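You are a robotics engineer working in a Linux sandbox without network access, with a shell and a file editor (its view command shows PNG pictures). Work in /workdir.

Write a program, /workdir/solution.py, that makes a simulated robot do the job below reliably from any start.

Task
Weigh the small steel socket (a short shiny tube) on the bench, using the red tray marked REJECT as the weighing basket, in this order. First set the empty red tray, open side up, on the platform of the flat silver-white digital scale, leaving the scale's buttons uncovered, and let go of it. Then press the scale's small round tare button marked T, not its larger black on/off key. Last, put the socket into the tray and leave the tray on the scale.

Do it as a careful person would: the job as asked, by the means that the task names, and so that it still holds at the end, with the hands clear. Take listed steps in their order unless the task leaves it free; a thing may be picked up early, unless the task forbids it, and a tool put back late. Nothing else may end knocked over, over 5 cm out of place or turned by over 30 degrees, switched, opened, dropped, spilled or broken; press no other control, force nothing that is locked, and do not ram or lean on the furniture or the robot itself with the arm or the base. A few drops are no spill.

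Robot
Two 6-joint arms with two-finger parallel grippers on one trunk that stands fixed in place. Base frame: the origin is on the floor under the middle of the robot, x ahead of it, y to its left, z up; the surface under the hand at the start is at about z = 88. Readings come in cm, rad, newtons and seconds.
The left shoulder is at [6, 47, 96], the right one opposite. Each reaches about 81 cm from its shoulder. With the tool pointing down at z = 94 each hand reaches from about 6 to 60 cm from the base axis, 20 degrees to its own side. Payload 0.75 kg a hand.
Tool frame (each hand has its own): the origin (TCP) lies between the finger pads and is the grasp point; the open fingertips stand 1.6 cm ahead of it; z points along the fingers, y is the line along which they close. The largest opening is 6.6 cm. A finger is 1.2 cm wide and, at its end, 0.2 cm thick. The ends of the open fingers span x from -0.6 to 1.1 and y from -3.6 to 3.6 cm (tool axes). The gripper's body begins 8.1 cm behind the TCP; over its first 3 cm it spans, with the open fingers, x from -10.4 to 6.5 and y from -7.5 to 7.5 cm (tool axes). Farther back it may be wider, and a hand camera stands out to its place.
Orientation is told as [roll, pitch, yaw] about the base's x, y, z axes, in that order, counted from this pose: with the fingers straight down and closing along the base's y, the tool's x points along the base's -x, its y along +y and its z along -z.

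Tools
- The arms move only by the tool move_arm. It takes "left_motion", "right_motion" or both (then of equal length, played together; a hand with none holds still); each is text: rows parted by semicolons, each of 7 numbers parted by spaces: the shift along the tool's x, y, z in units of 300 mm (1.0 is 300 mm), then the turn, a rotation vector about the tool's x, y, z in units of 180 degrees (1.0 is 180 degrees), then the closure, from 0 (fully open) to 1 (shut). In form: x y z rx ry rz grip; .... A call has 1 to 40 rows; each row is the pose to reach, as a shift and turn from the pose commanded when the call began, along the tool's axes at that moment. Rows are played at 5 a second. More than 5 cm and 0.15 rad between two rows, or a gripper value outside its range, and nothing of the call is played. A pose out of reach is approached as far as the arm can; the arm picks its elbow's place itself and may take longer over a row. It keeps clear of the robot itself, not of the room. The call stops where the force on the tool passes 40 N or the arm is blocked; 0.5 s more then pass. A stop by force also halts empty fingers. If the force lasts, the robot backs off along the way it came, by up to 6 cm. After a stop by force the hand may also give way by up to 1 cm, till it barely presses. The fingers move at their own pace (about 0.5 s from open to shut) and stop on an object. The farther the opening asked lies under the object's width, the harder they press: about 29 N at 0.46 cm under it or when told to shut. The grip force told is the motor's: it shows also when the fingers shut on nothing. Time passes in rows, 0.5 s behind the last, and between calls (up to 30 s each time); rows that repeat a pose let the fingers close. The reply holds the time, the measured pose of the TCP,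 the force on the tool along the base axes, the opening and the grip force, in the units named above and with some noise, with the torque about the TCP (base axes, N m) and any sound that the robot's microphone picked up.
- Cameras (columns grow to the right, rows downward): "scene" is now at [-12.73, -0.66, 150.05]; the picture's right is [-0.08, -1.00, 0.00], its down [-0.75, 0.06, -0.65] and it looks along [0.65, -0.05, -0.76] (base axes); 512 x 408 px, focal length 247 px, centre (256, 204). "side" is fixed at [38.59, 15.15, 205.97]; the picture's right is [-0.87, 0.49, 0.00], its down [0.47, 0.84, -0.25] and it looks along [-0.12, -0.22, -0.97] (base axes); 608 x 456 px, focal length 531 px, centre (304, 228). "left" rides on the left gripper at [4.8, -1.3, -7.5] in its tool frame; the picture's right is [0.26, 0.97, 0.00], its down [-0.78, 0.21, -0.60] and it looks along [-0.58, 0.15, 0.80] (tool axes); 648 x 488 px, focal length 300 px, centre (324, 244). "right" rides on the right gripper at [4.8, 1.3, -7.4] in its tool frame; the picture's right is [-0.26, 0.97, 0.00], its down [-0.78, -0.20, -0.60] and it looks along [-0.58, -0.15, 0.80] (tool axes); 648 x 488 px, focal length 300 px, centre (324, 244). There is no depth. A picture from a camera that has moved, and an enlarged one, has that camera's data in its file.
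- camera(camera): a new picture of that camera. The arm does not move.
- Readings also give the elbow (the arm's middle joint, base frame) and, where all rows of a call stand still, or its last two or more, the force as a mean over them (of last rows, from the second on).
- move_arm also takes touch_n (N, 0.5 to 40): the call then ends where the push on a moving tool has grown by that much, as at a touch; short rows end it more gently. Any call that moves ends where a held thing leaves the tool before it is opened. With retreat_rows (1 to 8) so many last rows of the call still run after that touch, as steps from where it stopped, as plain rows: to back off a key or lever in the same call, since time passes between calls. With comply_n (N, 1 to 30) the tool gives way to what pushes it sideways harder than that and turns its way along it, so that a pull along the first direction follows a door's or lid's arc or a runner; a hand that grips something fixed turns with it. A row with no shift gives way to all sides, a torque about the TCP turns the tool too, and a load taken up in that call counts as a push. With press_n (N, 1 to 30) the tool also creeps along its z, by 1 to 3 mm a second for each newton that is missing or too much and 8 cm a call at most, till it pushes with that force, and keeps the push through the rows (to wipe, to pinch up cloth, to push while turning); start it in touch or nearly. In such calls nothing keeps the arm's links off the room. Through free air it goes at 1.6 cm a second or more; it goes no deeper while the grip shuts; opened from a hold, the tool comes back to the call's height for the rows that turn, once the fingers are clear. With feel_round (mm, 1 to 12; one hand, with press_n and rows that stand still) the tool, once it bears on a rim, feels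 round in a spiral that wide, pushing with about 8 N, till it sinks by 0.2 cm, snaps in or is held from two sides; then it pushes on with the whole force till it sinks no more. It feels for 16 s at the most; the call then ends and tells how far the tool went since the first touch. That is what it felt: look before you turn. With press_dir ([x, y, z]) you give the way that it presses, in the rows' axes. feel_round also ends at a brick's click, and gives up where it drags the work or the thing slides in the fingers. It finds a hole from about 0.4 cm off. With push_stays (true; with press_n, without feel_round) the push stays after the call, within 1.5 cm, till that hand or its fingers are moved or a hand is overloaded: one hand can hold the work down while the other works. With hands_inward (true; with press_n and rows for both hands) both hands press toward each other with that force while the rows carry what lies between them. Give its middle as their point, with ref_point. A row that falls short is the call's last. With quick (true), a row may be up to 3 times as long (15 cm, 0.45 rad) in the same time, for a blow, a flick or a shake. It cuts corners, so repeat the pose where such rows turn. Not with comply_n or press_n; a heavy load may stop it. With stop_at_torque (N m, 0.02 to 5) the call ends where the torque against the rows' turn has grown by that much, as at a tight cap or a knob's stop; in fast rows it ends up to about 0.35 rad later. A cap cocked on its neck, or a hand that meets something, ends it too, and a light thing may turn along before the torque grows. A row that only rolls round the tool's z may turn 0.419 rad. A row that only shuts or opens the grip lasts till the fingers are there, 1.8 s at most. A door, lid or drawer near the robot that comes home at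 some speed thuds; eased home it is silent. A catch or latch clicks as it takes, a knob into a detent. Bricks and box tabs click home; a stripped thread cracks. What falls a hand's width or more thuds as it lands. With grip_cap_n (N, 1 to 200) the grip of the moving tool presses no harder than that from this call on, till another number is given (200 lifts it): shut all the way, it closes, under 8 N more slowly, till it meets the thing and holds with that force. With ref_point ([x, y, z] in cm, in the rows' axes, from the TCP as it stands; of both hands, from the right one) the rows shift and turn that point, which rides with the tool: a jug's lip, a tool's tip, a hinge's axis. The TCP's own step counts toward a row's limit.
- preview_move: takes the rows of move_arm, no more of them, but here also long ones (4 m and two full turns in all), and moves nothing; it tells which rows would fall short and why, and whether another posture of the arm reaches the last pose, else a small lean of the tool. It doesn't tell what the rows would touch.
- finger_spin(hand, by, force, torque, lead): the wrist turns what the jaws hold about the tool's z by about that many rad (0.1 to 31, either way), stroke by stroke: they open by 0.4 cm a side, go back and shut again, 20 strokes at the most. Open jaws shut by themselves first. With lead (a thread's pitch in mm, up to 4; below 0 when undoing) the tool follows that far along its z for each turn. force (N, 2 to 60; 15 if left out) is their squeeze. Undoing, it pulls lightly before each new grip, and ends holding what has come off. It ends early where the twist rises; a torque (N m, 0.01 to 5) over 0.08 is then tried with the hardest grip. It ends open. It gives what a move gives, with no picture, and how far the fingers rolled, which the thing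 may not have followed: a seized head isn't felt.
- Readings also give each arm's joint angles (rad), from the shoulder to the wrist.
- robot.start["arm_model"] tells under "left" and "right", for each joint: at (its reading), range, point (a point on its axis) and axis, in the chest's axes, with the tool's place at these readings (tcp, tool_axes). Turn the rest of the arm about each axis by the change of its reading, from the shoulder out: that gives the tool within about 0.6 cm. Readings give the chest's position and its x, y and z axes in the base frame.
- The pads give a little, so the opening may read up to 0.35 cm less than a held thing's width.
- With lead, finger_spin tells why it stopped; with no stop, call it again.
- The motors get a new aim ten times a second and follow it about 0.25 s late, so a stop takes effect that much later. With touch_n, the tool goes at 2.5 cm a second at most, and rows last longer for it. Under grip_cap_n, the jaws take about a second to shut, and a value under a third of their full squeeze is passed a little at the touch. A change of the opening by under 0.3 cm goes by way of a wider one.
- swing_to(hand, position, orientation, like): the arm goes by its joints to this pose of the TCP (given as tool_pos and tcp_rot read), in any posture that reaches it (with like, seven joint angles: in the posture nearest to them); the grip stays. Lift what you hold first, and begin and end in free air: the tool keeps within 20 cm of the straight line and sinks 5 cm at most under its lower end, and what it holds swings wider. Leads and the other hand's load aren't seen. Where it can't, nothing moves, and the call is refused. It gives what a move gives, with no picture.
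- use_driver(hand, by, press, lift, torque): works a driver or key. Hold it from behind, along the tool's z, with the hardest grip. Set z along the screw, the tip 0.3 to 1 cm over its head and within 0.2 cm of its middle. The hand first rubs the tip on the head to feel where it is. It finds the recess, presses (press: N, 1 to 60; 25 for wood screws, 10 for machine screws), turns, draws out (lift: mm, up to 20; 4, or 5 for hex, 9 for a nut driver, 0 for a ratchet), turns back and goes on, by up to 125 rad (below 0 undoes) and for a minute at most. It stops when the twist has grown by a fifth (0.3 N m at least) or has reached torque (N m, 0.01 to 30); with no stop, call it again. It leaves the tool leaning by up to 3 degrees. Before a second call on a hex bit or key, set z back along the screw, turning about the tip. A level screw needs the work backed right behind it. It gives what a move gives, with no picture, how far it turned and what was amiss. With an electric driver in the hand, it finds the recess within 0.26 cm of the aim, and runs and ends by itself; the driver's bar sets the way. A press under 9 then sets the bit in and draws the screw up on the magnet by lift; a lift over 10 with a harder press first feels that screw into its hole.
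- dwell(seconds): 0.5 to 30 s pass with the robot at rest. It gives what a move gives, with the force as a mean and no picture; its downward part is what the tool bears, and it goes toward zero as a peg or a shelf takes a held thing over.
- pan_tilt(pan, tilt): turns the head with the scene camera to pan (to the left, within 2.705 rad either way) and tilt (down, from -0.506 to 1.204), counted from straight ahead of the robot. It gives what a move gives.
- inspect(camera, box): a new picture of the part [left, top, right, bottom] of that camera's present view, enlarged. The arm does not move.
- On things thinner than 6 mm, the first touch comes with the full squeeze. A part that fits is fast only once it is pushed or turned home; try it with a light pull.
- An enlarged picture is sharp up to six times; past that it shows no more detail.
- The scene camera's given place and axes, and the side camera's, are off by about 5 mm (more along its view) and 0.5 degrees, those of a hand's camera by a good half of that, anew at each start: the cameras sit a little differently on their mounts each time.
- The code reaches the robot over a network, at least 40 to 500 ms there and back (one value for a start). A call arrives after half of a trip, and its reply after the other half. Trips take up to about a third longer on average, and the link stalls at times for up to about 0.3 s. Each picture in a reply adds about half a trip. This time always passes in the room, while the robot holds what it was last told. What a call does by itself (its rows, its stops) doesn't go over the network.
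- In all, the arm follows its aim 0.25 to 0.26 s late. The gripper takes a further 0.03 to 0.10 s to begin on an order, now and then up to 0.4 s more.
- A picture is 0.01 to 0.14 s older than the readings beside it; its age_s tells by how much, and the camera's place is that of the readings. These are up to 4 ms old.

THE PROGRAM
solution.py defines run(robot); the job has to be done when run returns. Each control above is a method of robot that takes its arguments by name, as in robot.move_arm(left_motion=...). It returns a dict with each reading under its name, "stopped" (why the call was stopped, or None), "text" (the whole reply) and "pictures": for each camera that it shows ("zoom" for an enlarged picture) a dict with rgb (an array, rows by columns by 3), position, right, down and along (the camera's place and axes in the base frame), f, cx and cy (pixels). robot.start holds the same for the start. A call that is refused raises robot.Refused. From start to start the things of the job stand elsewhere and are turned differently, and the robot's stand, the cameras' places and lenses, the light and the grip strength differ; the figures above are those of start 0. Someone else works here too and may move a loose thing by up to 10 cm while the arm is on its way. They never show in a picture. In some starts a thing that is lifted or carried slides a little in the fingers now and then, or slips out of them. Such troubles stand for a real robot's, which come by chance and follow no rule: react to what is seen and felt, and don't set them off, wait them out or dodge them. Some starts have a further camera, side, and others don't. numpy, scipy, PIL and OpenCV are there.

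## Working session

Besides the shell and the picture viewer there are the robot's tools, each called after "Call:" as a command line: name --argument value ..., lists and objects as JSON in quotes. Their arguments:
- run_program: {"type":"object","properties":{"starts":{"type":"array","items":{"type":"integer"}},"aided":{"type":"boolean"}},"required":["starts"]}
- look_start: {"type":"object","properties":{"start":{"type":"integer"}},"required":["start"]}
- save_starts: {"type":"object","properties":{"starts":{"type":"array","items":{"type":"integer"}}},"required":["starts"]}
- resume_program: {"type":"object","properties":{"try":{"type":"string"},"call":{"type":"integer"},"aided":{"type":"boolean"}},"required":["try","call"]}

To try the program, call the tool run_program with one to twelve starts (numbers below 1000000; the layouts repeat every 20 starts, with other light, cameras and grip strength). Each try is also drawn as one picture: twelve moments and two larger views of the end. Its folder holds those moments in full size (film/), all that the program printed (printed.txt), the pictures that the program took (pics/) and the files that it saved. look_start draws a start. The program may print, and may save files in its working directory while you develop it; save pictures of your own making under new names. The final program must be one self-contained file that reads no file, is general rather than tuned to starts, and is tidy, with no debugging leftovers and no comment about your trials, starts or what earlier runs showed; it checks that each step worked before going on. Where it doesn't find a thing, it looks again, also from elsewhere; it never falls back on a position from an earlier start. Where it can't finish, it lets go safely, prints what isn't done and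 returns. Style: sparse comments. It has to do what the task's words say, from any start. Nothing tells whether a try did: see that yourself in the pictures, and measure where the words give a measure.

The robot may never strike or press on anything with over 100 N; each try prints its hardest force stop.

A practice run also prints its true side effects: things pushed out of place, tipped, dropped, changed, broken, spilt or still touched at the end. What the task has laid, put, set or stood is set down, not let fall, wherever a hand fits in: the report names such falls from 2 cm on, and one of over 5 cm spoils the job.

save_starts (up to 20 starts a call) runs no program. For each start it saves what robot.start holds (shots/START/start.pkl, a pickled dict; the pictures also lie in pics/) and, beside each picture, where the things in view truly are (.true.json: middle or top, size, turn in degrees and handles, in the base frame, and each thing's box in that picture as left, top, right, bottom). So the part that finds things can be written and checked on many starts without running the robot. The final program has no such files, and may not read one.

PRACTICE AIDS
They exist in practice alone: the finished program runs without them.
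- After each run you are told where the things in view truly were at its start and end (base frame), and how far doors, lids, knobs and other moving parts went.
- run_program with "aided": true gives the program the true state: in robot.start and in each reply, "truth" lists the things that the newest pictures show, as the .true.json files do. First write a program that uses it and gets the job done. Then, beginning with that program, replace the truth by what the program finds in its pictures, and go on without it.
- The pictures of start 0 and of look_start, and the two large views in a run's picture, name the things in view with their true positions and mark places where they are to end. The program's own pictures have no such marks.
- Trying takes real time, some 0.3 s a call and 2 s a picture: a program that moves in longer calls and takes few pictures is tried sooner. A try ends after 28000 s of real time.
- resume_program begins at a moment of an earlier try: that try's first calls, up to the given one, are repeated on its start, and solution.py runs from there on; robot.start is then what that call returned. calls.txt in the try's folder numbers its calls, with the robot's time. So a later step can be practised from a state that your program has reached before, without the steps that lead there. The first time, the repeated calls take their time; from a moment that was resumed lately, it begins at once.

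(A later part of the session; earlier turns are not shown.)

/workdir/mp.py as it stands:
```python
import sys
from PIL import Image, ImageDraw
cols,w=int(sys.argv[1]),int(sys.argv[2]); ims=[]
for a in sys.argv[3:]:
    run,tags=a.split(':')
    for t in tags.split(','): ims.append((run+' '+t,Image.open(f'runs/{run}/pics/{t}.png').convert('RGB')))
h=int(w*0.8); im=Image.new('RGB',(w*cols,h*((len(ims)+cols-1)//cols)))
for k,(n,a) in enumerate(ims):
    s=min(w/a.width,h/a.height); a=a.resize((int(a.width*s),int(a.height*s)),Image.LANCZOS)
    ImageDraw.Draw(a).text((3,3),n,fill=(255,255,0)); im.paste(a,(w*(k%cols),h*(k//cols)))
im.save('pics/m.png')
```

```bash
cd /workdir; cat solution.py | sed -n 1,600p
```

```text
"""Weigh a socket: set the red tray on the scale, press tare, put the socket into the tray."""
import itertools
from collections import Counter
from dataclasses import dataclass, replace

import cv2
import numpy as np
from scipy import ndimage
from scipy.optimize import least_squares, minimize
from scipy.spatial.transform import Rotation

# Lengths are in cm, angles in rad.
BENCH_Z = 88.0

TRAY_HALF, TRAY_FOOT_HALF, TRAY_HEIGHT, TRAY_CORNER = 12.95, 12.4, 5.0, 1.8
TRAY_RIM, TRAY_FLOOR, TRAY_WALL_AT = 0.75, 0.4, 12.3

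SCALE_HALF = np.array([14.5, 12.0])
SCALE_TOP = BENCH_Z + 1.8
BUTTON_ROW, BUTTON_GAP = -11.1, 15.6
TARE_RADIUS, TARE_TOP = 0.9, SCALE_TOP + 0.3

SOCKET_RADIUS, SOCKET_LENGTH = 0.92, 2.8
STANCES = ("upright", "inverted", "lying")
SOCKET_HOLES = {"upright": (6, 1.32), "inverted": (4, 0.97)}  # corners, width across the flats
SOCKET_MIDDLE = {"upright": SOCKET_LENGTH, "inverted": SOCKET_LENGTH, "lying": SOCKET_RADIUS}

FULL_OPENING = 6.6
FINGER_CORNER = np.array([0.85, 0.08, 1.6])
TRAY_HOLD, SOCKET_HOLD = (0.12, 1.2), (1.2, 3.2)  # openings that tell a hold

# The tray goes a little behind the platform's middle, off the buttons, and towards the hand that holds it.
TRAY_PLACE = np.array([4.1, 2.8, TRAY_HEIGHT])
TRAY_ENTRY = np.array([2.3, 20.0, TRAY_HEIGHT])
TRAVEL_Z = BENCH_Z + 17
HEAD_VIEWS = [(0.0, 0.9), (0.35, 0.85), (-0.35, 0.85), (0.0, 1.05)]
MOST_TRIES = 8

DOWN = np.diag([-1.0, 1.0, -1.0])
UP = np.array([0.0, 0.0, 1.0])


class Failure(Exception):
    pass


def turn(roll=0.0, pitch=0.0, yaw=0.0):
    return Rotation.from_euler("xyz", [roll, pitch, yaw]).as_matrix()


def rotvec(matrix):
    return Rotation.from_matrix(matrix).as_rotvec()


def wrap(angle, period):
    return (angle + period / 2) % period - period / 2


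def at_height(point, z):
    return np.array([point[0], point[1], z])


def circle(count):
    angles = np.arange(count) * 2 * np.pi / count
    return np.stack([np.cos(angles), np.sin(angles), np.zeros(count)], -1)


def box_distance(points, half, corner):
    """Signed distance of points (x, y) from a rounded rectangle about the origin."""
    q = np.abs(points[..., :2]) - (half - corner)
    return np.linalg.norm(np.maximum(q, 0), axis=-1) + np.minimum(q.max(-1), 0) - corner


@dataclass
class Pose:
    pos: np.ndarray
    rot: np.ndarray

    def to_base(self, points):
        return self.pos + np.asarray(points, float) @ self.rot.T

    def to_local(self, points):
        return (np.asarray(points, float) - self.pos) @ self.rot

    def shifted(self, shift):
        return Pose(self.pos + shift, self.rot)

    def nudged(self, change):
        return Pose(self.pos + change[:3], Rotation.from_rotvec(change[3:]).as_matrix() @ self.rot)

    @property
    def yaw(self):
        return np.arctan2(self.rot[1, 0], self.rot[0, 0])

    @property
    def tilt(self):
        return np.arccos(np.clip(abs(self.rot[2, 2]), 0, 1))


class Picture:
    def __init__(self, data):
        self.rgb = np.asarray(data["rgb"], np.float32)
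        self.gray = self.rgb.mean(-1)
        axes = np.stack([data["right"], data["down"], data["along"]], -1)
        self.camera = Pose(np.array(data["position"], float), Rotation.from_matrix(axes).as_matrix())
        self.focal = data["f"]
        self.centre = np.array([data["cx"], data["cy"]]) - 0.5

    def project(self, points):
        local = self.camera.to_local(points)
        return self.centre + self.focal * local[..., :2] / np.maximum(local[..., 2:], 1e-3)

    def rays(self, pixels):
        flat = (np.asarray(pixels, float) - self.centre) / self.focal
        return np.concatenate([flat, np.ones_like(flat[..., :1])], -1) @ self.camera.rot.T

    def on_level(self, pixels, z):
        rays = self.rays(pixels)
        return self.camera.pos + rays * (z - self.camera.pos[2]) / rays[..., 2:]

    def on_plane(self, pixels, pose, z=0.0):
        """Where the pixels' rays meet the plane at local height z of a pose, in its axes."""
        eye, rays = pose.to_local(self.camera.pos), self.rays(pixels) @ pose.rot
        return eye + rays * (z - eye[2]) / rays[..., 2:]

    def sample(self, channel, points):
        pixels = self.project(points)
        return ndimage.map_coordinates(channel, [pixels[..., 1], pixels[..., 0]], order=1, cval=np.nan)

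    def edges(self, channel, points, normals, reach, blur):
        """Pixel and height of the channel's largest step up along each normal."""
        steps = np.arange(-reach, reach + 1e-6, blur / 3)
        lines = points[:, None] + steps[:, None] * normals[:, None]
        rise = ndimage.gaussian_filter1d(self.sample(channel, lines), 3, order=1, mode="nearest")
        rise = np.nan_to_num(rise) * 3 * np.sqrt(2 * np.pi)
        best = (rise * (1 - 0.3 * (steps / reach) ** 2)).argmax(1)
        rows = np.arange(len(points))
        return self.project(lines[rows, best]), rise[rows, best]

    def red(self):
        """The pixels that are nearly as red as the red things in the picture, whatever its colour cast."""
        r, g, b = np.moveaxis(cv2.GaussianBlur(self.rgb, (0, 0), 0.8), -1, 0)
        redness = r / (r + g + b + 20)
        reddish = (redness > 0.39) & (g - b < 0.25 * (r - b)) & (r > 70)
        return reddish & (redness > np.median(redness[reddish]) - 0.06) if reddish.any() else reddish


def ground_grid(centre, half, step, z):
    x = np.arange(-half[0], half[0] + 1e-6, step) + centre[0]
    y = np.arange(-half[1], half[1] + 1e-6, step) + centre[1]
    return np.stack(np.broadcast_arrays(x[:, None], y[None, :], z), -1)


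def robust_fit(residuals, count, scale):
    return least_squares(residuals, np.zeros(count), loss="cauchy", f_scale=scale).x


# ---- Seeing the tray. Its pose is that of the middle of its rim. ----

def largest_patch(mask):
    labels, count = ndimage.label(ndimage.binary_opening(mask))
    if count == 0:
        return labels > 0
    return labels == 1 + np.bincount(labels.ravel())[1:].argmax()


def convex_outline(mask):
    """The pixels of a mask's border that lie on its convex hull, and which of them face down."""
    hull = np.zeros(mask.shape, np.uint8)
    if mask.any():
        cv2.fillConvexPoly(hull, cv2.convexHull(np.argwhere(mask)[:, ::-1].astype(np.int32)), 1)
    border = mask & ~ndimage.binary_erosion(mask, border_value=1)
    border &= ~ndimage.binary_erosion(hull, iterations=3, border_value=1)
    rows, cols = np.nonzero(border)
    rise, across = np.gradient(ndimage.gaussian_filter(hull.astype(float), 4))
    faces_down = -rise[rows, cols] > 0.6 * np.abs(across[rows, cols])
    return np.c_[cols, rows].astype(float), faces_down


def off_rim(picture, pixels, tray):
    return box_distance(picture.on_plane(pixels, tray), TRAY_HALF, TRAY_CORNER)


def off_silhouette(picture, pixels, tray):
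    foot = box_distance(picture.on_plane(pixels, tray, -TRAY_HEIGHT), TRAY_FOOT_HALF, TRAY_CORNER)
    return np.minimum(off_rim(picture, pixels, tray), foot)


def rim_points():
    """Points round the rim's outer edge and their outward normals, side by side."""
    straight = TRAY_HALF - TRAY_CORNER
    bend = np.radians([30, 10] + [0] * 26 + [10, 30]) * np.repeat([-1, 1], 15)
    normals = np.c_[np.cos(bend), np.sin(bend), np.zeros(30)]
    along = np.clip(np.linspace(-1.16, 1.16, 30), -1, 1) * straight
    points = np.c_[np.full(30, straight), along, np.zeros(30)] + TRAY_CORNER * normals
    quarters = [turn(yaw=k * np.pi / 2).T for k in range(4)]
    return np.vstack([points @ q for q in quarters]), np.vstack([normals @ q for q in quarters])


def spot_tray(picture):
    """A rough pose from the largest red patch within reach."""
    grid = ground_grid((40, 0), (30, 70), 0.5, BENCH_Z + TRAY_HEIGHT / 2)
    patch = largest_patch(picture.sample(picture.red().astype(np.float32), grid) > 0.5)
    if patch.sum() * 0.25 < TRAY_HALF ** 2:
        return None
    centre, _, degrees = cv2.minAreaRect(grid[patch][:, :2].astype(np.float32))
    return Pose(at_height(centre, BENCH_Z + TRAY_HEIGHT), turn(yaw=wrap(np.radians(degrees), np.pi / 2)))


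def fit_tray(picture, guess):
    """The tray's full pose in an enlarged scene picture, or None if its rim is not there."""
    red = largest_patch(picture.red())
    if red.sum() < 3000:
        return None
    light = np.percentile(picture.gray[red], 90)
    shade = np.clip(np.where(red, picture.gray, 0) / light, 0.4, None)

    def refit(pose, misses, scale):
        def residuals(change):
            return np.r_[misses(pose.nudged(change)), 0.1 * scale * change[:3], scale * change[3:]]
        return pose.nudged(robust_fit(residuals, 6, scale))

    # The scale mirrors the near wall, so on that side only the lit rim is trusted.
    far, down = convex_outline(red)
    far = far[~down]
    near, down = convex_outline(largest_patch(cv2.GaussianBlur(shade, (0, 0), 1) > 0.75))
    near = near[down]
    pose = guess
    for scale in (1.5, 0.3):
        pose = refit(pose, lambda p: np.r_[off_silhouette(picture, far, p), off_rim(picture, near, p)], scale)

    outer, normals = rim_points()
    points, normals = np.r_[outer, outer - TRAY_RIM * normals], np.r_[-normals, normals]
    inset = np.repeat([0.0, TRAY_RIM], len(outer))
    for reach in (0.9, 0.5):
        pixels, rise = picture.edges(shade, pose.to_base(points), normals @ pose.rot.T, reach, 0.1)
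        seen = rise > 0.1
        pose = refit(pose, lambda p: off_rim(picture, pixels[seen], p) + inset[seen], 0.08)
    good = seen & (np.abs(off_rim(picture, pixels, pose) + inset) < 0.15)
    sides = good.reshape(2, 4, -1).any(0).sum(1)
    if sides.min() < 3 or sides.sum() < 65 or pose.tilt > 0.6:
        return None
    return Pose(pose.pos, pose.rot @ turn(yaw=wrap(pose.yaw, np.pi / 2) - pose.yaw))


def fit_wall(picture, tray):
    """The tray, shifted sideways and turned so that its left wall lies where a hand's camera sees it."""
    pixels, _ = convex_outline(largest_patch(picture.red()))
    local = picture.on_plane(pixels, tray)
    on_wall = (np.abs(local[:, 0]) < 8) & (np.abs(local[:, 1] - TRAY_HALF) < 5)
    pixels = pixels[on_wall & (picture.rays(pixels)[:, 2] < 0)]
    if len(pixels) < 50:
        return None
    middle = np.array([0, TRAY_HALF, 0])

    def moved(change):
        rot = turn(yaw=change[1]) @ tray.rot
        return Pose(tray.to_base(middle + [0, change[0], 0]) - rot @ middle, rot)

    change = robust_fit(lambda c: np.r_[off_silhouette(picture, pixels, moved(c)), 0.05 * c[0], c[1]], 2, 0.2)
    fits = np.abs(off_silhouette(picture, pixels, moved(change))) < 0.2
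    return moved(change) if fits.mean() > 0.6 and abs(change[1]) < 0.25 else None


# ---- Seeing the scale. Its pose is that of the middle of its top, x away from the buttons. ----

def disc(radius):
    size = 2 * int(radius) + 1
    return cv2.getStructuringElement(cv2.MORPH_ELLIPSE, (size, size))


def peaks(score, grid, spacing, count, floor=-np.inf):
    score, found = score.copy(), []
    while len(found) < count and score.max() > floor:
        found.append(grid[np.unravel_index(score.argmax(), score.shape)])
        score[np.linalg.norm(grid - found[-1], axis=-1) < spacing] = -np.inf
    return found


def spot_scale(picture):
    """The middles of the palest scale-sized patches within reach."""
    grid = ground_grid((40, 0), (30, 70), 0.5, SCALE_TOP)
    pale = np.nan_to_num(picture.sample(picture.rgb.min(-1), grid))
    return peaks(ndimage.uniform_filter(pale, 44, mode="constant"), grid, 20, 5)


def dark_discs(picture, near, half):
    """Pixel and diameter of each round dark spot of a button's size at the height of the scale."""
    step = 0.06
    grid = ground_grid(near, (half, half), step, TARE_TOP)
    view = np.nan_to_num(picture.sample(picture.rgb[..., 0], grid))
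    ground = cv2.morphologyEx(view, cv2.MORPH_CLOSE, np.ones((int(3.4 / step),) * 2, np.uint8))
    found = []
    for darkness in (0.55, 0.45, 0.65, 0.35):
        spots = cv2.morphologyEx((view < darkness * ground).astype(np.uint8), cv2.MORPH_CLOSE, disc(0.2 / step))
        spots = ndimage.binary_fill_holes(spots).astype(np.uint8)
        labels, _ = ndimage.label(cv2.morphologyEx(spots, cv2.MORPH_OPEN, disc(0.5 / step)))
        for number, box in enumerate(ndimage.find_objects(labels), 1):
            points = grid[box][labels[box] == number]
            middle, diameter = points.mean(0), 2 * step * np.sqrt(len(points) / np.pi)
            is_round = np.linalg.norm(points - middle, axis=1).max() < 0.65 * diameter
            if is_round and 1.5 < diameter < 2.8 and all(np.linalg.norm(middle - m) > 1 for m, _ in found):
                found.append((middle, diameter))
    return [(picture.project(middle), diameter) for middle, diameter in found]


def fit_scale(picture, near):
    """The scale's pose from its pair of buttons, the smaller on the right; None if they are not there."""
    spots = dark_discs(picture, near, 22)
    best, best_light = None, 0.0
    for (tare, tare_size), (key, key_size) in itertools.permutations(spots, 2):
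        tare, key = picture.on_level(tare, SCALE_TOP + 0.15), picture.on_level(key, SCALE_TOP + 0.35)
        gap = np.linalg.norm(key - tare)
        if abs(gap - BUTTON_GAP) > 0.6 or tare_size > 2.1 or key_size < max(2.05, 1.12 * tare_size):
            continue
        rot = turn(yaw=np.arctan2(tare[0] - key[0], key[1] - tare[1]))
        scale = Pose(at_height((tare + key) / 2 - BUTTON_ROW * rot[:, 0], SCALE_TOP), rot)
        strip = scale.to_base(ground_grid((BUTTON_ROW - 2.2, 0), (0.5, 10), 0.5, 0))
        light = np.percentile(np.nan_to_num(picture.sample(picture.rgb[..., 0], strip)), 20)
        if light > max(best_light, 0.35 * np.percentile(picture.gray, 90)):
            best, best_light = scale, light
    return best


def tare_button(scale):
    return at_height(scale.to_base([BUTTON_ROW, -BUTTON_GAP / 2, 0]), TARE_TOP)


def fit_circle(picture, middle, radius):
    """Middle and mean radius of a dark round spot on an assumed level, or None."""
    spokes, logs = circle(72), np.log(picture.rgb[..., 0] + 10)
    sight = middle - picture.camera.pos
    across = np.arctan2(sight[1], sight[0]) + np.pi / 2
    radii = np.full(len(spokes), radius)

    def waves(points):
        angle = np.arctan2(points[:, 1], points[:, 0]) - across
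        return np.stack([np.cos(k * angle - phase) for k in (0, 1, 2) for phase in (0, np.pi / 2)], -1)

    for reach in (0.4, 0.3, 0.2, 0.15):
        pixels, rise = picture.edges(logs, middle + radii[:, None] * spokes, spokes, reach * radius, 0.04 * radius)
        rim = picture.on_level(pixels[rise > 0.04], middle[2]) - middle
        if len(rim) < 40:
            return None
        basis, lengths = waves(rim), np.linalg.norm(rim, axis=1) - radius
        terms = robust_fit(lambda t: np.r_[basis @ t - lengths, 0.1 * t], 6, 0.04 * radius)
        roughness = np.percentile(np.abs(basis @ terms - lengths), 70) / radius
        middle = middle + turn(yaw=across) @ [terms[2], terms[3], 0]
        terms[2:4] = 0
        radii = radius + waves(spokes) @ terms
    return (middle, radius + terms[0] + terms[4]) if roughness < 0.04 else None


def sight_tare(picture, near):
    """The top of the tare button in a hand's picture. Its size tells the distance, even if the camera is tilted."""
    eye = picture.camera.pos
    spots = [picture.on_level(pixel, TARE_TOP) for pixel, size in dark_discs(picture, near, 6) if size < 2.25]
    for spot in sorted(spots, key=lambda s: np.linalg.norm(s - near)) + [at_height(near, TARE_TOP)]:
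        middle, radius = fit_circle(picture, spot, TARE_RADIUS) or (None, 0)
        if abs(radius / TARE_RADIUS - 1) < 0.2:
            return eye + (middle - eye) * TARE_RADIUS / radius + 0.15 * UP
    return None


# ---- Seeing the socket. It mirrors what is round it, so it is known by its edges. ----

@dataclass
class Socket:
    """Its middle is that of its top while it stands and that of its axis when it lies."""
    middle: np.ndarray
    stance: str
    yaw: float
    size: float = 1.0
    score: float = 0.0

    @property
    def lying(self):
        return self.stance == "lying"

    @property
    def foot(self):
        return self.middle - SOCKET_MIDDLE[self.stance] * UP

    def edges(self, eye):
        """Short pieces of the edges that show from a place, as seen on the level of the middle."""
        rot = turn(yaw=self.yaw)
        if self.lying:
            sight = (eye - self.middle) @ rot
            ring = circle(18)[:, [2, 0, 1]] * SOCKET_RADIUS
            end = np.array([np.copysign(SOCKET_LENGTH / 2, sight[0]), 0, 0])
            side = np.cross(end, sight) * SOCKET_RADIUS / np.linalg.norm(np.cross(end, sight))
            lines = [np.r_[ring, ring[:1]] + end, np.roll(ring, 4 - np.argmax(ring @ sight), 0)[:9] - end]
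            lines += [np.linspace(-end, end, 15) + sign * side for sign in (-1, 1)]
        else:
            count, flats = SOCKET_HOLES[self.stance]
            ring, corners = circle(36) * (SOCKET_RADIUS - 0.02), circle(count) * flats / 2 / np.cos(np.pi / count)
            lines = [np.r_[ring, ring[:1]]]
            lines += [np.linspace(corners[k - 1], corners[k], 36 // count + 3)[1:-1] for k in range(count)]
        pieces = np.vstack([np.stack([line[:-1], line[1:]], 1) for line in lines])
        rays = self.middle + self.size * pieces @ rot.T - eye
        return eye + rays * (self.middle[2] - eye[2]) / rays[..., 2:]

    def ranged(self, picture):
        """The same socket at the distance that the size of its top tells, which a tilted camera does not spoil."""
        eye = picture.camera.pos
        return replace(self, middle=self.middle if self.lying else eye + (self.middle - eye) / self.size, size=1.0)


def edge_field(picture, grid):
    """Each edge's direction as a doubled angle, scaled so that faint and strong edges count alike."""
    view = np.log(picture.sample(picture.gray, grid) + 10)
    slope = ndimage.gaussian_filter(view, 0.9, order=(1, 0)) + 1j * ndimage.gaussian_filter(view, 0.9, order=(0, 1))
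    seen = np.isfinite(slope)
    slope = np.where(seen, slope, 0)
    grain = 0.005 + (4 * np.percentile(np.abs(slope[seen]), 40) if seen.any() else 0)
    return (-slope ** 2 / (2 * ndimage.gaussian_filter(np.abs(slope) ** 2, 1.5) + grain ** 2)).astype(np.complex64)


def lone_clusters(field, step):
    """How much denser the edges are within a socket's size of each cell than round it."""
    busy = cv2.resize(np.abs(field), None, fx=0.25, fy=0.25, interpolation=cv2.INTER_AREA)
    reach = np.linalg.norm(ground_grid((0, 0), (3.2, 3.2), 4 * step, 0), axis=-1)
    core, ring = reach < 1.3, (reach > 2.1) & (reach < 3.2)
    return cv2.resize(cv2.filter2D(busy, -1, core / core.sum() - ring / ring.sum()), field.shape[::-1])


def match_sockets(picture, foot, half, stance, sizes=(1.0,)):
    """The good matches of a socket in a given stance round a point of its support, the best first."""
    step, eye, lying = 0.05, picture.camera.pos, stance == "lying"
    near = foot + SOCKET_MIDDLE[stance] * UP
    grid = ground_grid(near, (half + 3, half + 3), step, near[2])
    field = edge_field(picture, grid)
    bonus = lone_clusters(field, step) * lying

    def cell(points):
        return (points - grid[0, 0])[..., :2] / step

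    def marks(socket):
        pieces = socket.edges(eye)
        along = (pieces[:, 1] - pieces[:, 0]) @ [1, 1j, 0]
        return cell(pieces.mean(1)), np.conj(along / np.abs(along)) ** 2 / len(along)

    def coarse(shape):
        cells, weights = marks(shape)
        cells = np.round(cells - cell(near)).astype(int)
        kernel = np.zeros(2 * np.abs(cells).max(0) + 1, np.complex64)
        np.add.at(kernel, tuple((cells + np.abs(cells).max(0)).T), weights)
        return cv2.filter2D(soft.real, -1, kernel.real) - cv2.filter2D(soft.imag, -1, kernel.imag)

    def hits(socket):
        cells, weights = marks(socket)
        return (ndimage.map_coordinates(field, cells.T, order=1) * weights).real

    def fine(socket):
        return hits(socket).sum() + ndimage.map_coordinates(bonus, cell(socket.middle)[:, None], order=1)[0]

    def run_on(socket):
        """What a lying match's sides (its last 2 x 14 pieces) owe to straight edges that go on past its ends."""
        shift = SOCKET_LENGTH * turn(yaw=socket.yaw)[:, 0]
        beyond = np.array([hits(replace(socket, middle=socket.middle + sign * shift)) for sign in (-1, 1)])
        return beyond[:, -28:].reshape(2, 2, -1).sum(-1).max(0, initial=0).sum()

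    period = 180 if lying else 360 // SOCKET_HOLES[stance][0]
    shapes = [Socket(near, stance, yaw, size) for yaw in np.radians(np.arange(0, period, 12)) for size in sizes]
    soft = ndimage.gaussian_filter(field, 2 if lying else 0.8)
    scores = np.array([coarse(shape) for shape in shapes]) + 0.6 * bonus
    within = np.abs(grid - near).max(-1) <= half
    found = []
    for middle in peaks(np.where(within, scores.max(0), 0), grid, 1.2, 6, 0.1):
        row, col = np.round(cell(middle)).astype(int)
        shape = shapes[scores[:, row, col].argmax()]

        def changed(change):
            return Socket(middle + [*change[:2], 0], stance, shape.yaw + change[2], shape.size + change[3] / 2)

        fit = minimize(lambda change: -fine(changed(change)), np.zeros(4), method="Nelder-Mead",
                       options={"initial_simplex": 0.06 * np.eye(5, 4, -1), "xatol": 0.004, "fatol": 0.002})
        match = changed(fit.x)
        found.append(replace(match, score=-fit.fun - (0.8 * run_on(match) if lying else 0)))
    good = [s for s in found if s.score > 0.42 and 0.87 * min(sizes) < s.size < 1.13 * max(sizes)]
    return sorted(good, key=lambda socket: -socket.score)


def changed_spots(before, now):
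    """Pixels of the small spots outside the tray in which two pictures from the head differ."""
    grid = ground_grid((40, 0), (22, 66), 0.3, BENCH_Z + 1.1)
    old, new = (picture.sample(np.where(ndimage.binary_dilation(picture.red()), np.nan, picture.gray), grid)
                for picture in (before, now))
    change = np.log((new + 10) / (old + 10))
    change = np.sqrt(ndimage.gaussian_filter(np.nan_to_num(change - np.nanmedian(change)) ** 2, 2.5))
    small = ndimage.uniform_filter((change > 0.15) * 1.0, 40) < 0.35
    return [now.project(place) for place in peaks(change * small, grid, 4.5, 6, 0.15)]


def clutter(picture, grid):
    """Which points of a grid at the bench's height do not show bare bench."""
    view = np.stack([picture.sample(picture.rgb[..., k], grid) for k in range(3)], -1)
    seen = np.isfinite(view).all(-1)
    view = np.log(cv2.GaussianBlur(np.nan_to_num(view), (0, 0), 1) + 10)
    light, tint = view.mean(-1), view[..., 0] - view[..., 2]
    plain = seen & (np.abs(tint) < 0.3)
    if not plain.any():
        return seen
    return seen & ((light < np.percentile(light[plain], 60) - 0.6) | (np.abs(tint - np.median(tint[plain])) > 0.15))


def stands_free(picture, socket):
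    """Whether bare bench shows round a match; for a lying one, beyond both of its ends."""
    grid = ground_grid(socket.middle, (9, 9), 0.15, BENCH_Z)
    middle = picture.on_level(picture.project(socket.foot + SOCKET_RADIUS * UP), BENCH_Z)
    offsets = (grid - middle) @ turn(yaw=socket.yaw)
    ring = np.abs(np.linalg.norm(offsets, axis=-1) - 3.2) < 0.6
    view = np.log(np.nan_to_num(picture.sample(picture.gray, grid)) + 10)
    taken = (ndimage.gaussian_gradient_magnitude(view, 0.8) > 0.06) | clutter(picture, grid)
    if socket.lying:
        return socket.score > 0.55 and taken[ring & (np.abs(offsets[..., 1]) < 1.4)].mean() < 0.15
    return taken[ring].mean() < 0.55


def lies_in_tray(picture, socket, tray):
    """Whether a match is something other than red plastic on the part of the tray's floor that shows."""
    patch = socket.middle + np.vstack([circle(12) * radius for radius in (0.2, 0.4, 0.6, 0.8)])
    in_view = box_distance(picture.on_plane(picture.project(socket.middle), tray), TRAY_HALF, TRAY_CORNER) < -1
    on_floor = box_distance(tray.to_local(socket.middle), TRAY_FOOT_HALF, TRAY_CORNER) < 0
    return in_view and on_floor and picture.sample(picture.red().astype(np.float32), patch).mean() < 0.8


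def neighbours(picture, socket, scale, tray):
    """Where other things stand round a socket, counted from its middle."""
    grid = ground_grid(socket.middle, (8, 8), 0.2, BENCH_Z)
    axis = picture.on_level(picture.project(np.linspace(socket.foot, socket.middle, 8)), BENCH_Z)
    own = np.linalg.norm(grid[..., None, :] - axis, axis=-1).min(-1) < (2.4 if socket.lying else 1.8)
    taken = ndimage.binary_opening(clutter(picture, grid) & ~own, iterations=2)
    if socket.foot[2] < SCALE_TOP - 1:
        taken |= box_distance(scale.to_local(grid), SCALE_HALF, 1.5) < 0
    taken |= box_distance(tray.to_local(grid), TRAY_HALF, TRAY_CORNER) < 0.5
    return grid[taken] - socket.middle


# ---- The robot. ----

def mount_offset(picture, tool, opening):
    """How far a hand's camera sits from its given place, in tool axes, by the open fingers' tips."""
    value = cv2.GaussianBlur(picture.rgb.max(-1), (0, 0), 0.7)
    pixels = np.moveaxis(np.indices(value.shape)[::-1], 0, -1)
    corners = np.array([FINGER_CORNER * [1, side, 1] + [0, side * opening / 2, 0] for side in (-1, 1)])
    tips = []
    for corner in corners:
        middle = picture.project(tool.to_base(corner))
        outward = picture.project(tool.to_base(corner + [0.1, -0.07 * np.sign(corner[1]), 0])) - middle
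        window = np.linalg.norm(pixels - middle, axis=-1) < 0.11 * picture.focal
        dark, light = np.percentile(value[window], [3, 70])
        finger = pixels[largest_patch(window & (value < dark + 0.4 * (light - dark)))]
        if light < 2 * dark or len(finger) < 30:
            return None
        tips.append(finger[np.argsort(finger @ outward)[-3:]].mean(0))
    eye, rays = tool.to_local(picture.camera.pos), picture.rays(tips) @ tool.rot
    fit = least_squares(lambda t: np.cross(corners - eye - t, rays).ravel(), np.zeros(3))
    return fit.x if np.abs(fit.fun).max() < 0.08 and np.abs(fit.x).max() < 1 else None


class Hand:
    def __init__(self, rig, side):
        self.rig, self.side = rig, side
        self.sign = 1 if side == "left" else -1
        self.aim, self.grip = self.pose, 0.0
        self.home = Pose(np.array([26.0, self.sign * 54.0, BENCH_Z + 25]), DOWN)
        self.mount = None
        model = rig.reading["arm_model"][side]
        shoulder, elbow, wrist = (np.array(model["point"][k]) for k in (1, 3, 5))
        self.shoulder = shoulder + rig.reading["chest position"]
        self.length = np.linalg.norm(elbow - shoulder) + np.linalg.norm(wrist - elbow)
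        self.tool_length = np.linalg.norm(wrist - model["tcp"])

    def read(self, name):
        return self.rig.reading[f"{self.side}_{name}"]

    @property
    def pose(self):
        return Pose(np.array(self.read("tool_pos")), turn(*self.read("tcp_rot")) @ DOWN)

    @property
    def bears_down(self):
        return self.read("ft_force")[2] > 16

    def holds(self, least, most):
        return self.grip == 1 and least < self.read("opening") < most

    def spare_reach(self, pose):
        return self.length - np.linalg.norm(pose.to_base([0, 0, -self.tool_length]) - self.shoulder)

    def move(self, goal, step=3.5, rest=0, **options):
        """Go straight to a commanded pose; False if the move was stopped."""
        start = self.aim
        shift, swing = start.to_local(goal.pos), rotvec(start.rot.T @ goal.rot)

        def part_way(part):
            return Pose(start.to_base(shift * part), start.rot @ Rotation.from_rotvec(swing * part).as_matrix())

        count = int(np.ceil(max(np.linalg.norm(shift) / step, np.linalg.norm(swing) / 0.09, 1)))
```

```bash
cd /workdir; cat solution.py | sed -n 600,1146p
```

```text
        count = int(np.ceil(max(np.linalg.norm(shift) / step, np.linalg.norm(swing) / 0.09, 1)))
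        parts = np.arange(1, count + 1) / count
        if count > 3 and not options:
            parts = np.arange(1, count + 3) / (count + 2)
            parts -= 0.6 * np.sin(2 * np.pi * parts) / (2 * np.pi) * min(1, 4 / count + 0.2)
        if len(parts) + rest > 40:
            return self.move(part_way(0.5), step, **options) and self.move(goal, step, rest, **options)
        rows = [np.r_[shift * t / 30, swing * t / np.pi, self.grip] for t in np.r_[parts, np.ones(rest)]]
        motion = "; ".join(" ".join(f"{value:.5f}" for value in row) for row in rows)
        reply = self.rig.act("move_arm", **{f"{self.side}_motion": motion}, **options)
        if not reply["stopped"]:
            self.aim = goal
        elif "touch_n" in options:
            self.aim = part_way(start.to_local(self.pose.pos) @ shift / (shift @ shift + 1e-6))
        else:
            self.aim = self.pose
        return not reply["stopped"]

    def reach(self, goal, step=2.0, **options):
        """Like move, but allowing for how far the soft arm trails its command."""
        lag = np.clip(self.pose.pos - self.aim.pos, -0.8, 0.8)
        return self.move(goal.shifted(-lag), step, **options)

    def rise_to(self, z):
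        if self.aim.pos[2] < z - 1:
            self.move(Pose(at_height(self.aim.pos, z), self.aim.rot), step=2.0)

    def set_opening(self, opening):
        self.grip = float(np.clip(1 - opening / FULL_OPENING, 0, 1))
        self.move(self.aim, rest=3)

    def travel(self, goal):
        """Go to a pose by way of a safe height."""
        if self.spare_reach(goal) < 0.5:
            raise Failure(f"the {self.side} hand cannot reach {np.round(goal.pos)}")
        for _ in range(3):
            if np.linalg.norm((self.aim.pos - goal.pos)[:2]) > 4:
                self.rise_to(TRAVEL_Z)
                if goal.pos[2] < TRAVEL_Z - 0.5 and not self.move(Pose(at_height(goal.pos, TRAVEL_Z), goal.rot)):
                    continue
            if self.move(goal):
                return
        raise Failure(f"the way of the {self.side} hand is blocked")

    def park(self):
        if np.linalg.norm(self.aim.pos - self.home.pos) > 1:
            self.travel(self.home)
            # Stops leave the commanded pose known only roughly; an absolute move sets it anew.
            self.rig.act("swing_to", hand=self.side, position=self.home.pos.tolist(), orientation=[0, 0, 0],
                         like=self.read("joint angles"))

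    def look(self, close_to=None, half=0):
        """A picture of this hand's camera, enlarged round a point if one is given."""
        picture = self.rig.picture(self.side)
        if self.mount is None and self.read("opening") > FULL_OPENING - 0.2:
            self.mount = mount_offset(picture, self.pose, self.read("opening"))
        if close_to is not None:
            picture = self.rig.enlarged(self.side, picture, close_to, half)
        if self.mount is not None:
            picture.camera = picture.camera.shifted(self.pose.rot @ self.mount)
        return picture


class Rig:
    def __init__(self, robot):
        self.robot, self.reading = robot, dict(robot.start)
        self.left, self.right = Hand(self, "left"), Hand(self, "right")
        self.wide, self.heard = None, ""
        self.trim = np.zeros(6)

    def act(self, name, **arguments):
        reply = getattr(self.robot, name)(**arguments)
        self.reading.update(reply)
        self.heard = str(reply.get("heard") or "")
        return reply

    def picture(self, camera):
        return Picture(self.robot.camera(camera=camera)["pictures"][camera])

    def enlarged(self, camera, whole, middle, half):
        corners = whole.project(ground_grid(middle, (half, half), 2 * half, middle[2])).reshape(-1, 2)
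        size = np.array(whole.gray.shape[::-1])
        low = np.clip(corners.min(0), 0, size - 40)
        high = np.clip(corners.max(0), low + 40, size)
        reply = self.robot.inspect(camera=camera, box=[int(value) for value in (*low, *high)])
        return Picture(reply["pictures"]["zoom"])

    def turn_head(self, pan, tilt):
        self.act("pan_tilt", pan=pan, tilt=tilt)
        self.trim = np.zeros(6)
        self.scene()

    def scene(self, close_to=None, half=0):
        """A picture of the scene camera, enlarged round a point if one is given."""
        if close_to is None:
            picture = self.wide = self.picture("scene")
        else:
            picture = self.enlarged("scene", self.wide, close_to, half)
        picture.camera = picture.camera.nudged(self.trim)
        return picture

    def trim_scene(self, tray):
        """Take out the scene camera's errors of height and lean by a tray that stands on the bench."""
        lean = np.cross(tray.rot[:, 2], UP)
        eye = self.wide.camera.pos
        lift = BENCH_Z + TRAY_HEIGHT - (tray.pos + np.cross(lean, tray.pos - eye))[2]
        if np.linalg.norm(lean) < 0.035 and abs(lift) < 3.5:
            self.trim += np.r_[0, 0, lift, lean]


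# ---- The job. ----

def foot_corners(tray):
    return tray.to_base(ground_grid((0, 0), (TRAY_FOOT_HALF,) * 2, 2 * TRAY_FOOT_HALF, -TRAY_HEIGHT)).reshape(-1, 3)


def well_placed(tray, scale, settled=False):
    """Whether the tray stands flat on the platform with both buttons free. Once settled it may shift a little."""
    least_free, most_off = (1.2, [2.6, 2.6, 1.05]) if settled else (1.35, [1.6, 1.6, 0.9])
    buttons = scale.to_base([[BUTTON_ROW, side * BUTTON_GAP / 2, 0] for side in (-1, 1)])
    free = box_distance(tray.to_local(buttons), TRAY_HALF, TRAY_CORNER).min()
    off = scale.to_local(tray.pos) - TRAY_PLACE
    return free > least_free and np.all(np.abs(off) < most_off) and tray.tilt < 0.035


def socket_grasp(socket, heading, above=0.0):
    rot = turn(pitch=-0.2, yaw=heading) @ DOWN
    pads = socket.middle + (0.25 if socket.lying else -1.0) * UP
    return Pose(pads - rot @ [0.25, 0, 0.6] + above * UP, rot)


def best_heading(hand, socket, others, tray, missed):
    """The heading within reach at which the open fingers keep farthest from other things and from failed grasps."""
    failed = np.array([heading for place, heading in missed if np.linalg.norm(place - socket.middle) < 3])

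    def merit(heading):
        grasp = socket_grasp(socket, heading)
        room = box_distance(others @ turn(yaw=heading), np.array([1.0, 4.0]), 0.5).min(initial=2.5)
        at_rim = grasp.to_base([[x, y, -4.5] for x in (-1.5, 4.0) for y in (-3.5, 0.0, 3.5)])
        by_tray = box_distance(tray.to_local(at_rim), TRAY_HALF, TRAY_CORNER).min(initial=1.5)
        strain = max(0.0, 2.0 - hand.spare_reach(grasp))
        awkward = 2 * abs(np.sin(heading - socket.yaw)) if socket.lying else abs(heading + 0.3 * hand.sign)
        return room + by_tray - 0.4 * awkward - 3 * strain - np.sum(np.cos(heading - failed) ** 4)

    middle = -0.65 * hand.sign
    turns = socket.yaw + np.array([0, np.pi / 2]) if socket.lying else np.radians(np.arange(0, 180, 10))
    return max(middle + wrap(turns - middle, np.pi), key=merit)


class Job:
    def __init__(self, robot):
        self.rig = Rig(robot)
        self.left, self.right = self.rig.left, self.rig.right
        self.tray = self.scale = None
        self.placed = self.tared = self.loaded = self.tray_held = False
        self.socket_near = self.right.home.pos
        self.socket_held_at = self.first_view = None
        self.missed = []

    def to_do(self):
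        steps = ("set the tray on the scale", "press the tare button", "put the socket into the tray")
        return [step for step, done in zip(steps, (self.placed, self.tared, self.loaded)) if not done]

    def work(self):
        """Look with the hands clear, do the first step that is not done, and look again."""
        self.park()
        self.rig.turn_head(*HEAD_VIEWS[0])
        self.left.look()
        self.right.look()
        self.find_tray()
        self.rig.trim_scene(self.tray)
        tries = Counter()

        def attempt(step):
            tries[step] += 1
            if tries[step] > MOST_TRIES:
                raise Failure(f"{step} failed {MOST_TRIES} times")
            return tries[step]

        while True:
            self.park()
            self.find_tray()
            self.find_scale()
            self.placed = well_placed(self.tray, self.scale, settled=self.placed)
            if not self.placed:
                self.tared = self.tared and self.loaded
                attempt("placing the tray")
                self.place_tray()
            elif not self.tared:
                self.tared = self.press_tare(force=min(7.5 + 1.5 * attempt("pressing the tare button"), 16))
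            else:
                socket = self.find_socket()
                self.loaded = self.support(socket.middle) > SCALE_TOP
                if self.loaded:
                    return self.park()
                attempt("moving the socket")
                self.load_socket(socket)

    def park(self):
        for hand in (self.left, self.right):
            hand.park()

    def stop_safely(self):
        for hand in (self.left, self.right):
            try:
                self.let_go(hand)
                hand.park()
            except Exception as reason:
                print(f"The {hand.side} hand could not be drawn back: {reason}.")

    def let_go(self, hand):
        """Lower whatever the hand holds till it rests, open, and lift the hand off."""
        if hand.holds(*SOCKET_HOLD) and self.socket_held_at is not None:
            self.lower_socket(hand)
            hand.set_opening(hand.read("opening") + 2)
        elif hand.holds(*TRAY_HOLD) and self.tray_held:
            self.lower_tray()
            hand.set_opening(FULL_OPENING)
        elif hand.holds(TRAY_HOLD[0], FULL_OPENING):
            hand.set_opening(FULL_OPENING)
        hand.rise_to(TRAVEL_Z - 1)

    def support(self, place):
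        """The height of what lies under a place."""
        if box_distance(self.tray.to_local(place), TRAY_HALF, TRAY_CORNER) < 0:
            return SCALE_TOP + TRAY_FLOOR
        return SCALE_TOP if box_distance(self.scale.to_local(place), SCALE_HALF, 1.5) < 0 else BENCH_Z

    def views(self):
        """Whole pictures of the bench: as the head stands, then from other angles."""
        yield self.rig.scene()
        for pan, tilt in HEAD_VIEWS[1:] + HEAD_VIEWS[:1]:
            self.rig.turn_head(pan, tilt)
            yield self.rig.wide

    # -- The tray and the scale --

    def see_tray(self, guess):
        tray = fit_tray(self.rig.scene(guess.pos - 2 * UP, TRAY_HALF + 6), guess)
        return tray

    def find_tray(self):
        for view in self.views():
            guess = spot_tray(view)
            tray = guess and self.see_tray(guess)
            if tray:
                self.tray = tray
                return
        raise Failure("the red tray was not found")

    def find_scale(self):
        for view in self.views():
            for place in ([self.scale.pos] if self.scale else []) + spot_scale(view):
                scale = fit_scale(self.rig.scene(place, 19), place)
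                if scale:
                    self.scale = scale
                    return
            # A tray that is out of place may hide the buttons.
            if self.scale and not well_placed(self.tray, self.scale):
                return
        raise Failure("the scale was not found")

    def place_tray(self):
        self.tray_held = self.grasp_tray()
        if self.tray_held:
            self.carry_tray()
        self.let_go(self.left)
        self.tray_held = False

    def grasp_tray(self):
        """Take the middle of the left wall, with the wrist leaning back to gain reach."""
        hand = self.left

        def grasp(tray, above=0.0):
            return Pose(tray.to_base([0, TRAY_WALL_AT, above - 1.3]), tray.rot @ turn(pitch=-0.5) @ DOWN)

        def in_place():
            now = self.see_tray(self.tray)
            return now is not None and np.linalg.norm(now.pos - self.tray.pos) < 1.5

        hand.grip = 0.0
        hand.travel(grasp(self.tray, 8.5))
        wall = self.tray
        for above in (5.0, 0.0):
            wall = fit_wall(hand.look(), wall) if in_place() else None
            if wall is None:
                return False
            hand.reach(grasp(wall, above), **({} if above else {"touch_n": 10}))
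        if hand.pose.pos[2] > grasp(wall, 1.2).pos[2] or not in_place():
            return False
        hand.set_opening(0)
        return hand.holds(*TRAY_HOLD)

    def steer_tray(self, goal, step):
        """Move the held tray towards a pose and see where it got; False if it is no longer held."""
        hand, tray = self.left, self.tray
        aim = Pose(goal.to_base(tray.to_local(hand.aim.pos)), goal.rot @ tray.rot.T @ hand.aim.rot)
        if hand.spare_reach(aim) < 0.3:
            return False
        before = hand.pose
        hand.move(aim, step, rest=2)
        after = hand.pose
        expected = Pose(after.to_base(before.to_local(tray.pos)), after.rot @ before.rot.T @ tray.rot)
        self.tray = self.see_tray(expected) or expected
        return hand.holds(*TRAY_HOLD)

    def carry_tray(self):
        self.tray = self.see_tray(self.tray) or self.tray
        height = SCALE_TOP + TRAY_HEIGHT + 2.0
        level = turn(yaw=wrap(self.scale.yaw, np.pi / 2))

        # Held by one wall the tray droops, so it is lifted with its free side raised.
        lifted = Pose(at_height(self.tray.pos - [1.0, 0, 0], height + 1.5), turn(roll=-0.08, yaw=self.tray.yaw))
        if not self.steer_tray(lifted, 0.8):
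            return
        if abs(self.tray.to_local(self.left.pose.pos)[0]) > 6 or self.tray.tilt > 0.35:
            return

        way = [TRAY_ENTRY, TRAY_PLACE] if self.scale.to_local(self.tray.pos)[1] > TRAY_ENTRY[1] + 2 else [TRAY_PLACE]
        for point in way:
            stop = Pose(at_height(self.scale.to_base(point), height), level)
            for _ in range(4):
                sags = foot_corners(self.tray)[:, 2].min() < SCALE_TOP + 1.0
                raised = Pose(at_height(self.tray.pos, height + 0.5), turn(yaw=self.tray.yaw))
                if not (self.steer_tray(raised, 0.8) if sags else self.steer_tray(stop, 1.2)):
                    return
                if np.linalg.norm((self.tray.pos - stop.pos)[:2]) < 3:
                    break
            else:
                return

        self.scale = fit_scale(self.rig.scene(self.scale.pos, 19), self.scale.pos) or self.scale
        goal = Pose(self.scale.to_base(TRAY_PLACE), level)
        for _ in range(4):
            if not self.steer_tray(goal.shifted(0.9 * UP), 0.6):
                return
            if np.abs(foot_corners(self.tray) - foot_corners(goal))[:, :2].max() < 0.6:
                break
        self.steer_tray(goal.shifted(-0.25 * UP), 0.4)

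    def lower_tray(self):
        for _ in range(3):
            over_scale = box_distance(self.scale.to_local(self.tray.pos), SCALE_HALF, 0) < TRAY_FOOT_HALF
            under = SCALE_TOP if over_scale else BENCH_Z
            gaps = foot_corners(self.tray)[:, 2] - under
            rest = Pose(at_height(self.tray.pos, under + TRAY_HEIGHT - 0.25), turn(yaw=self.tray.yaw))
            if (gaps.mean() < 0.35 and gaps.max() < 0.8) or not self.steer_tray(rest, 0.4):
                return

    # -- The tare button --

    def press_tare(self, force):
        """Press with the shut fingertips, leaning away from the tray; True if the button clicked."""
        hand = self.right
        rot = self.scale.rot @ turn(pitch=-0.35) @ DOWN

        def over(button, back, above=0.0):
            return Pose(button - rot @ [0.55, 0, FINGER_CORNER[2] + back] + above * UP, rot)

        button = tare_button(self.scale)
        hand.grip = 1.0
        hand.travel(over(button, 9))
        for half, back, above in ((7, 4.5, 0), (2.5, 0.8, 1.0), (2.5, 0, 1.0)):
            seen = sight_tare(hand.look(button, half), button)
            if seen is None or np.linalg.norm(seen - tare_button(self.scale)) > 5:
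                hand.move(over(button, 9), step=2.0)
                return False
            button = seen
            hand.reach(over(button, back, above))
        hand.reach(over(button, 0, -1.2), step=0.3, touch_n=force)
        clicked = "click" in self.rig.heard
        hand.move(over(button, 9), step=2.0)
        return clicked

    # -- The socket --

    def nearer_hand(self, place):
        return self.left if place[1] > 0 else self.right

    def look_from_above(self, place, half):
        hand = self.nearer_hand(place)
        (self.left if hand is self.right else self.right).park()
        stand = Pose(at_height(place - [7.5, 0, 0], TRAVEL_Z), DOWN)
        while hand.spare_reach(stand) < 2:
            stand = stand.shifted(0.02 * at_height(hand.shoulder - stand.pos, 0))
        hand.grip = 0.0
        hand.travel(stand)
        return hand.look(place + SOCKET_RADIUS * UP, half)

    def sockets_in(self, picture, foot, half, stances, sizes=(1.0,)):
        """Matches, stance by stance, but for the tare button, which is as round and as wide as the socket."""
        for stance in stances:
            for match in match_sockets(picture, foot, half, stance, sizes):
                spot = picture.on_level(picture.project(match.middle), TARE_TOP)
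                if np.linalg.norm(spot - tare_button(self.scale)) > 1.8:
                    yield match

    def find_socket(self):
        """Search from the head, and then from above with a hand."""
        self.first_view = self.first_view or self.rig.wide
        for look in (self.rig.scene, self.look_from_above):
            for search in (self.socket_in_tray, self.socket_moved, self.socket_on_bench, self.socket_on_scale):
                socket = search(look)
                if socket:
                    return socket
        raise Failure("the socket was not found")

    def socket_in_tray(self, look):
        floor = at_height(self.tray.pos, SCALE_TOP + TRAY_FLOOR)
        picture = look(floor, TRAY_HALF)
        for socket in self.sockets_in(picture, floor, TRAY_HALF, STANCES):
            if lies_in_tray(picture, socket, self.tray):
                return socket
        return None

    def socket_moved(self, look):
        """Look at the spots that have changed since the first search."""
        wide = self.rig.wide
        for pixel in changed_spots(self.first_view, wide):
            level = self.support(wide.on_level(pixel, SCALE_TOP + SOCKET_RADIUS + 0.5))
            foot = at_height(wide.on_level(pixel, level + SOCKET_RADIUS), level)
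            for socket in self.sockets_in(look(foot, 6), foot, 2.5, STANCES):
                if self.support(socket.middle) <= SCALE_TOP:
                    return socket
        return None

    def socket_on_bench(self, look):
        places = [np.array([x, y, BENCH_Z]) for x in (30, 50) for y in range(-60, 61, 20)]
        places.sort(key=lambda place: np.linalg.norm((place - self.socket_near)[:2]))
        pictures = {}
        for stance, (number, place) in itertools.product(("upright", "lying"), enumerate(places)):
            picture = pictures[number] = pictures.get(number) or look(place, 12)
            for socket in self.sockets_in(picture, place, 11, [stance]):
                if self.support(socket.middle) == BENCH_Z and stands_free(picture, socket):
                    return socket
        return None

    def socket_on_scale(self, look):
        """Look along the two strips of the scale that the tray leaves free."""
        for place in self.scale.to_base([[0, -SCALE_HALF[1], 0], [BUTTON_ROW, 0, 0]]):
            for socket in self.sockets_in(look(place, 14), place, 13, SOCKET_HOLES):
                if self.support(socket.middle) == SCALE_TOP and socket.score > 0.55:
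                    return socket
        return None

    def load_socket(self, socket):
        hand = self.nearer_hand(socket.middle)
        self.park()
        self.socket_near = socket.middle
        if self.grasp_socket(hand, socket):
            self.socket_held_at = hand.pose.pos[2] - socket.foot[2]
            self.loaded = self.carry_socket(hand)
            self.socket_near = hand.pose.pos
        self.let_go(hand)
        self.socket_held_at = None

    def sight_socket(self, hand, socket, half=2.5, stances=None, sizes=(0.93, 1.0, 1.07)):
        picture = hand.look(socket.middle, half + 1.5)
        match = next(self.sockets_in(picture, socket.foot, half, stances or [socket.stance], sizes), None)
        return match and match.ranged(picture)

    def grasp_socket(self, hand, socket):
        others = neighbours(self.rig.scene(socket.middle, 10), socket, self.scale, self.tray)
        hand.grip = 1 - 4.6 / FULL_OPENING
        hand.travel(socket_grasp(socket, best_heading(hand, socket, others, self.tray, self.missed), 9))
        stances = sorted(STANCES, key=lambda stance: stance != socket.stance or socket.lying)
        socket = self.sight_socket(hand, socket, 5.5, stances, (0.87, 0.93, 1.0, 1.07, 1.15))
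        if socket is None:
            return False
        heading = best_heading(hand, socket, others, self.tray, self.missed)
        if self.close_in(hand, socket, heading):
            hand.set_opening(0)
        if not hand.holds(*SOCKET_HOLD):
            self.missed.append((socket.middle, heading))
        return hand.holds(*SOCKET_HOLD)

    def close_in(self, hand, socket, heading):
        """Go down step by step while the hand's camera sees the socket; True once it is between the fingers."""
        for above in (4.5, 2.5):
            free = hand.reach(socket_grasp(socket, heading, above)) and not hand.bears_down
            socket = free and self.sight_socket(hand, socket)
            if not socket:
                return False

        # The height of a lying socket is hard to see, so the fingertips feel for what it lies on.
        goal = socket_grasp(socket, heading)
        hand.reach(goal.shifted(-0.9 * socket.lying * UP), step=0.5, touch_n=8)
        if socket.lying:
            socket.middle = socket.middle + np.clip(hand.pose.pos[2] + 0.1 - goal.pos[2], -0.8, 0.5) * UP

        for corrections in range(4):
            socket = self.sight_socket(hand, socket)
            if socket is None:
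                return False
            goal = socket_grasp(socket, heading)
            miss = (goal.pos - hand.pose.pos) @ goal.rot
            if np.all(np.abs(miss) < np.add([0.4, 0.5, 0.5], 0.15 * corrections)):
                return True
            if hand.bears_down:
                break
            hand.reach(Pose(hand.pose.pos + goal.rot @ np.clip(miss, -1.0, [1.0, 1.0, 0.7]), goal.rot), rest=2)
        return False

    def carry_socket(self, hand):
        """Bring the socket over the rim to just above the tray's floor; False if it is lost on the way."""
        rest = SCALE_TOP + TRAY_FLOOR + self.socket_held_at
        height = rest + TRAY_HEIGHT + 2.0

        def go(goal):
            for _ in range(3):
                arrived = hand.move(goal, step=1.8)
                if arrived or not hand.holds(*SOCKET_HOLD):
                    return hand.holds(*SOCKET_HOLD)
            raise Failure("the way of the socket is blocked")

        def over_tray():
            away = at_height(self.tray.pos - hand.shoulder, 0)
            spot = self.tray.pos - 3.5 * away / np.linalg.norm(away)
            return Pose(at_height(spot, height), turn(pitch=-0.2, yaw=np.arctan2(away[1], away[0])) @ DOWN)

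        if not go(Pose(at_height(hand.aim.pos, height), hand.aim.rot)):
            return False
        sag = np.clip(height - hand.pose.pos[2], 0, 3)
        if not (go(hand.aim.shifted(sag * UP)) and go(over_tray())):
            return False
        self.tray = self.see_tray(self.tray) or self.tray
        return go(over_tray().shifted((rest + 2.0 - height) * UP))

    def lower_socket(self, hand):
        """Go down till the socket rests. An early touch may be the joints' friction, so it is tried again."""
        rest = self.support(hand.pose.pos) + self.socket_held_at
        for _ in range(3):
            hand.move(Pose(at_height(hand.aim.pos, rest - 0.7), hand.aim.rot), step=0.3, touch_n=5)
            if hand.pose.pos[2] < rest + 0.4:
                return
            hand.move(hand.aim.shifted(-0.6 * UP))


def run(robot):
    job = Job(robot)
    try:
        job.work()
    except Exception as reason:
        job.stop_safely()
        print(f"Stopped: {reason}. Not done: {', '.join(job.to_do()) or 'the last check'}.")
    else:
        print("Done: the tray is on the scale, the scale was tared and the socket is in the tray.")
```

```bash
cd /workdir; ls runs/025_start90/pics | grep png | tr '\n' ' '; echo; ls runs/025_start98/pics | grep png | tr '\n' ' '; python3 mp.py 4 400 025_start90:088_right,089_zoom,091_right,092_zoom
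```

```text
000_left.png 000_right.png 000_scene.png 000_side.png 007_scene.png 008_left.png 009_right.png 010_scene.png 011_zoom.png 012_scene.png 013_zoom.png 014_scene.png 015_zoom.png 018_zoom.png 019_left.png 022_zoom.png 023_left.png 025_zoom.png 028_zoom.png 030_zoom.png 032_zoom.png 035_zoom.png 037_zoom.png 038_zoom.png 041_zoom.png 043_zoom.png 050_scene.png 051_zoom.png 052_scene.png 053_zoom.png 057_right.png 058_zoom.png 060_right.png 061_zoom.png 063_right.png 064_zoom.png 073_scene.png 074_zoom.png 075_scene.png 076_zoom.png 077_zoom.png 078_zoom.png 079_zoom.png 080_zoom.png 082_zoom.png 083_zoom.png 084_zoom.png 088_right.png 089_zoom.png 091_right.png 092_zoom.png 097_scene.png 098_zoom.png 099_scene.png 100_zoom.png 101_zoom.png 102_zoom.png 103_zoom.png 107_right.png 108_zoom.png 110_right.png 111_zoom.png 113_right.png 114_zoom.png 117_right.png 118_zoom.png 124_zoom.png 132_scene.png 133_zoom.png 134_scene.png 135_zoom.png 136_zoom.png 
000_left.png 000_right.png 000_scene.png 000_side.png 007_scene.png 008_left.png 009_right.png 010_scene.png 011_zoom.png 012_scene.png 013_zoom.png 014_scene.png 015_zoom.png 018_zoom.png 019_left.png 021_zoom.png 022_left.png 025_zoom.png 027_zoom.png 030_zoom.png 032_zoom.png 035_zoom.png 037_zoom.png 038_zoom.png 041_zoom.png 043_zoom.png 049_scene.png 050_zoom.png 051_scene.png 052_zoom.png 055_right.png 056_zoom.png 059_right.png 060_zoom.png 062_right.png 063_zoom.png 072_scene.png 073_zoom.png 074_scene.png 075_zoom.png 076_zoom.png 077_zoom.png 078_zoom.png 079_zoom.png 083_right.png 084_zoom.png 086_right.png 087_zoom.png 092_scene.png 093_zoom.png 094_scene.png 095_zoom.png 096_zoom.png 097_zoom.png 098_zoom.png 102_right.png 103_zoom.png 105_right.png 106_zoom.png 108_right.png 109_zoom.png 112_right.png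 113_zoom.png 120_zoom.png 129_scene.png 130_zoom.png 131_scene.png 132_zoom.png 133_zoom.png 
```

```bash
cd /workdir; python3 mp.py 4 400 025_start90:088_right,089_zoom,091_right,092_zoom,107_right,108_zoom,110_right,111_zoom 025_start98:083_right,084_zoom,086_right,087_zoom,102_right,103_zoom,105_right,106_zoom
```

```text
(no output)
```

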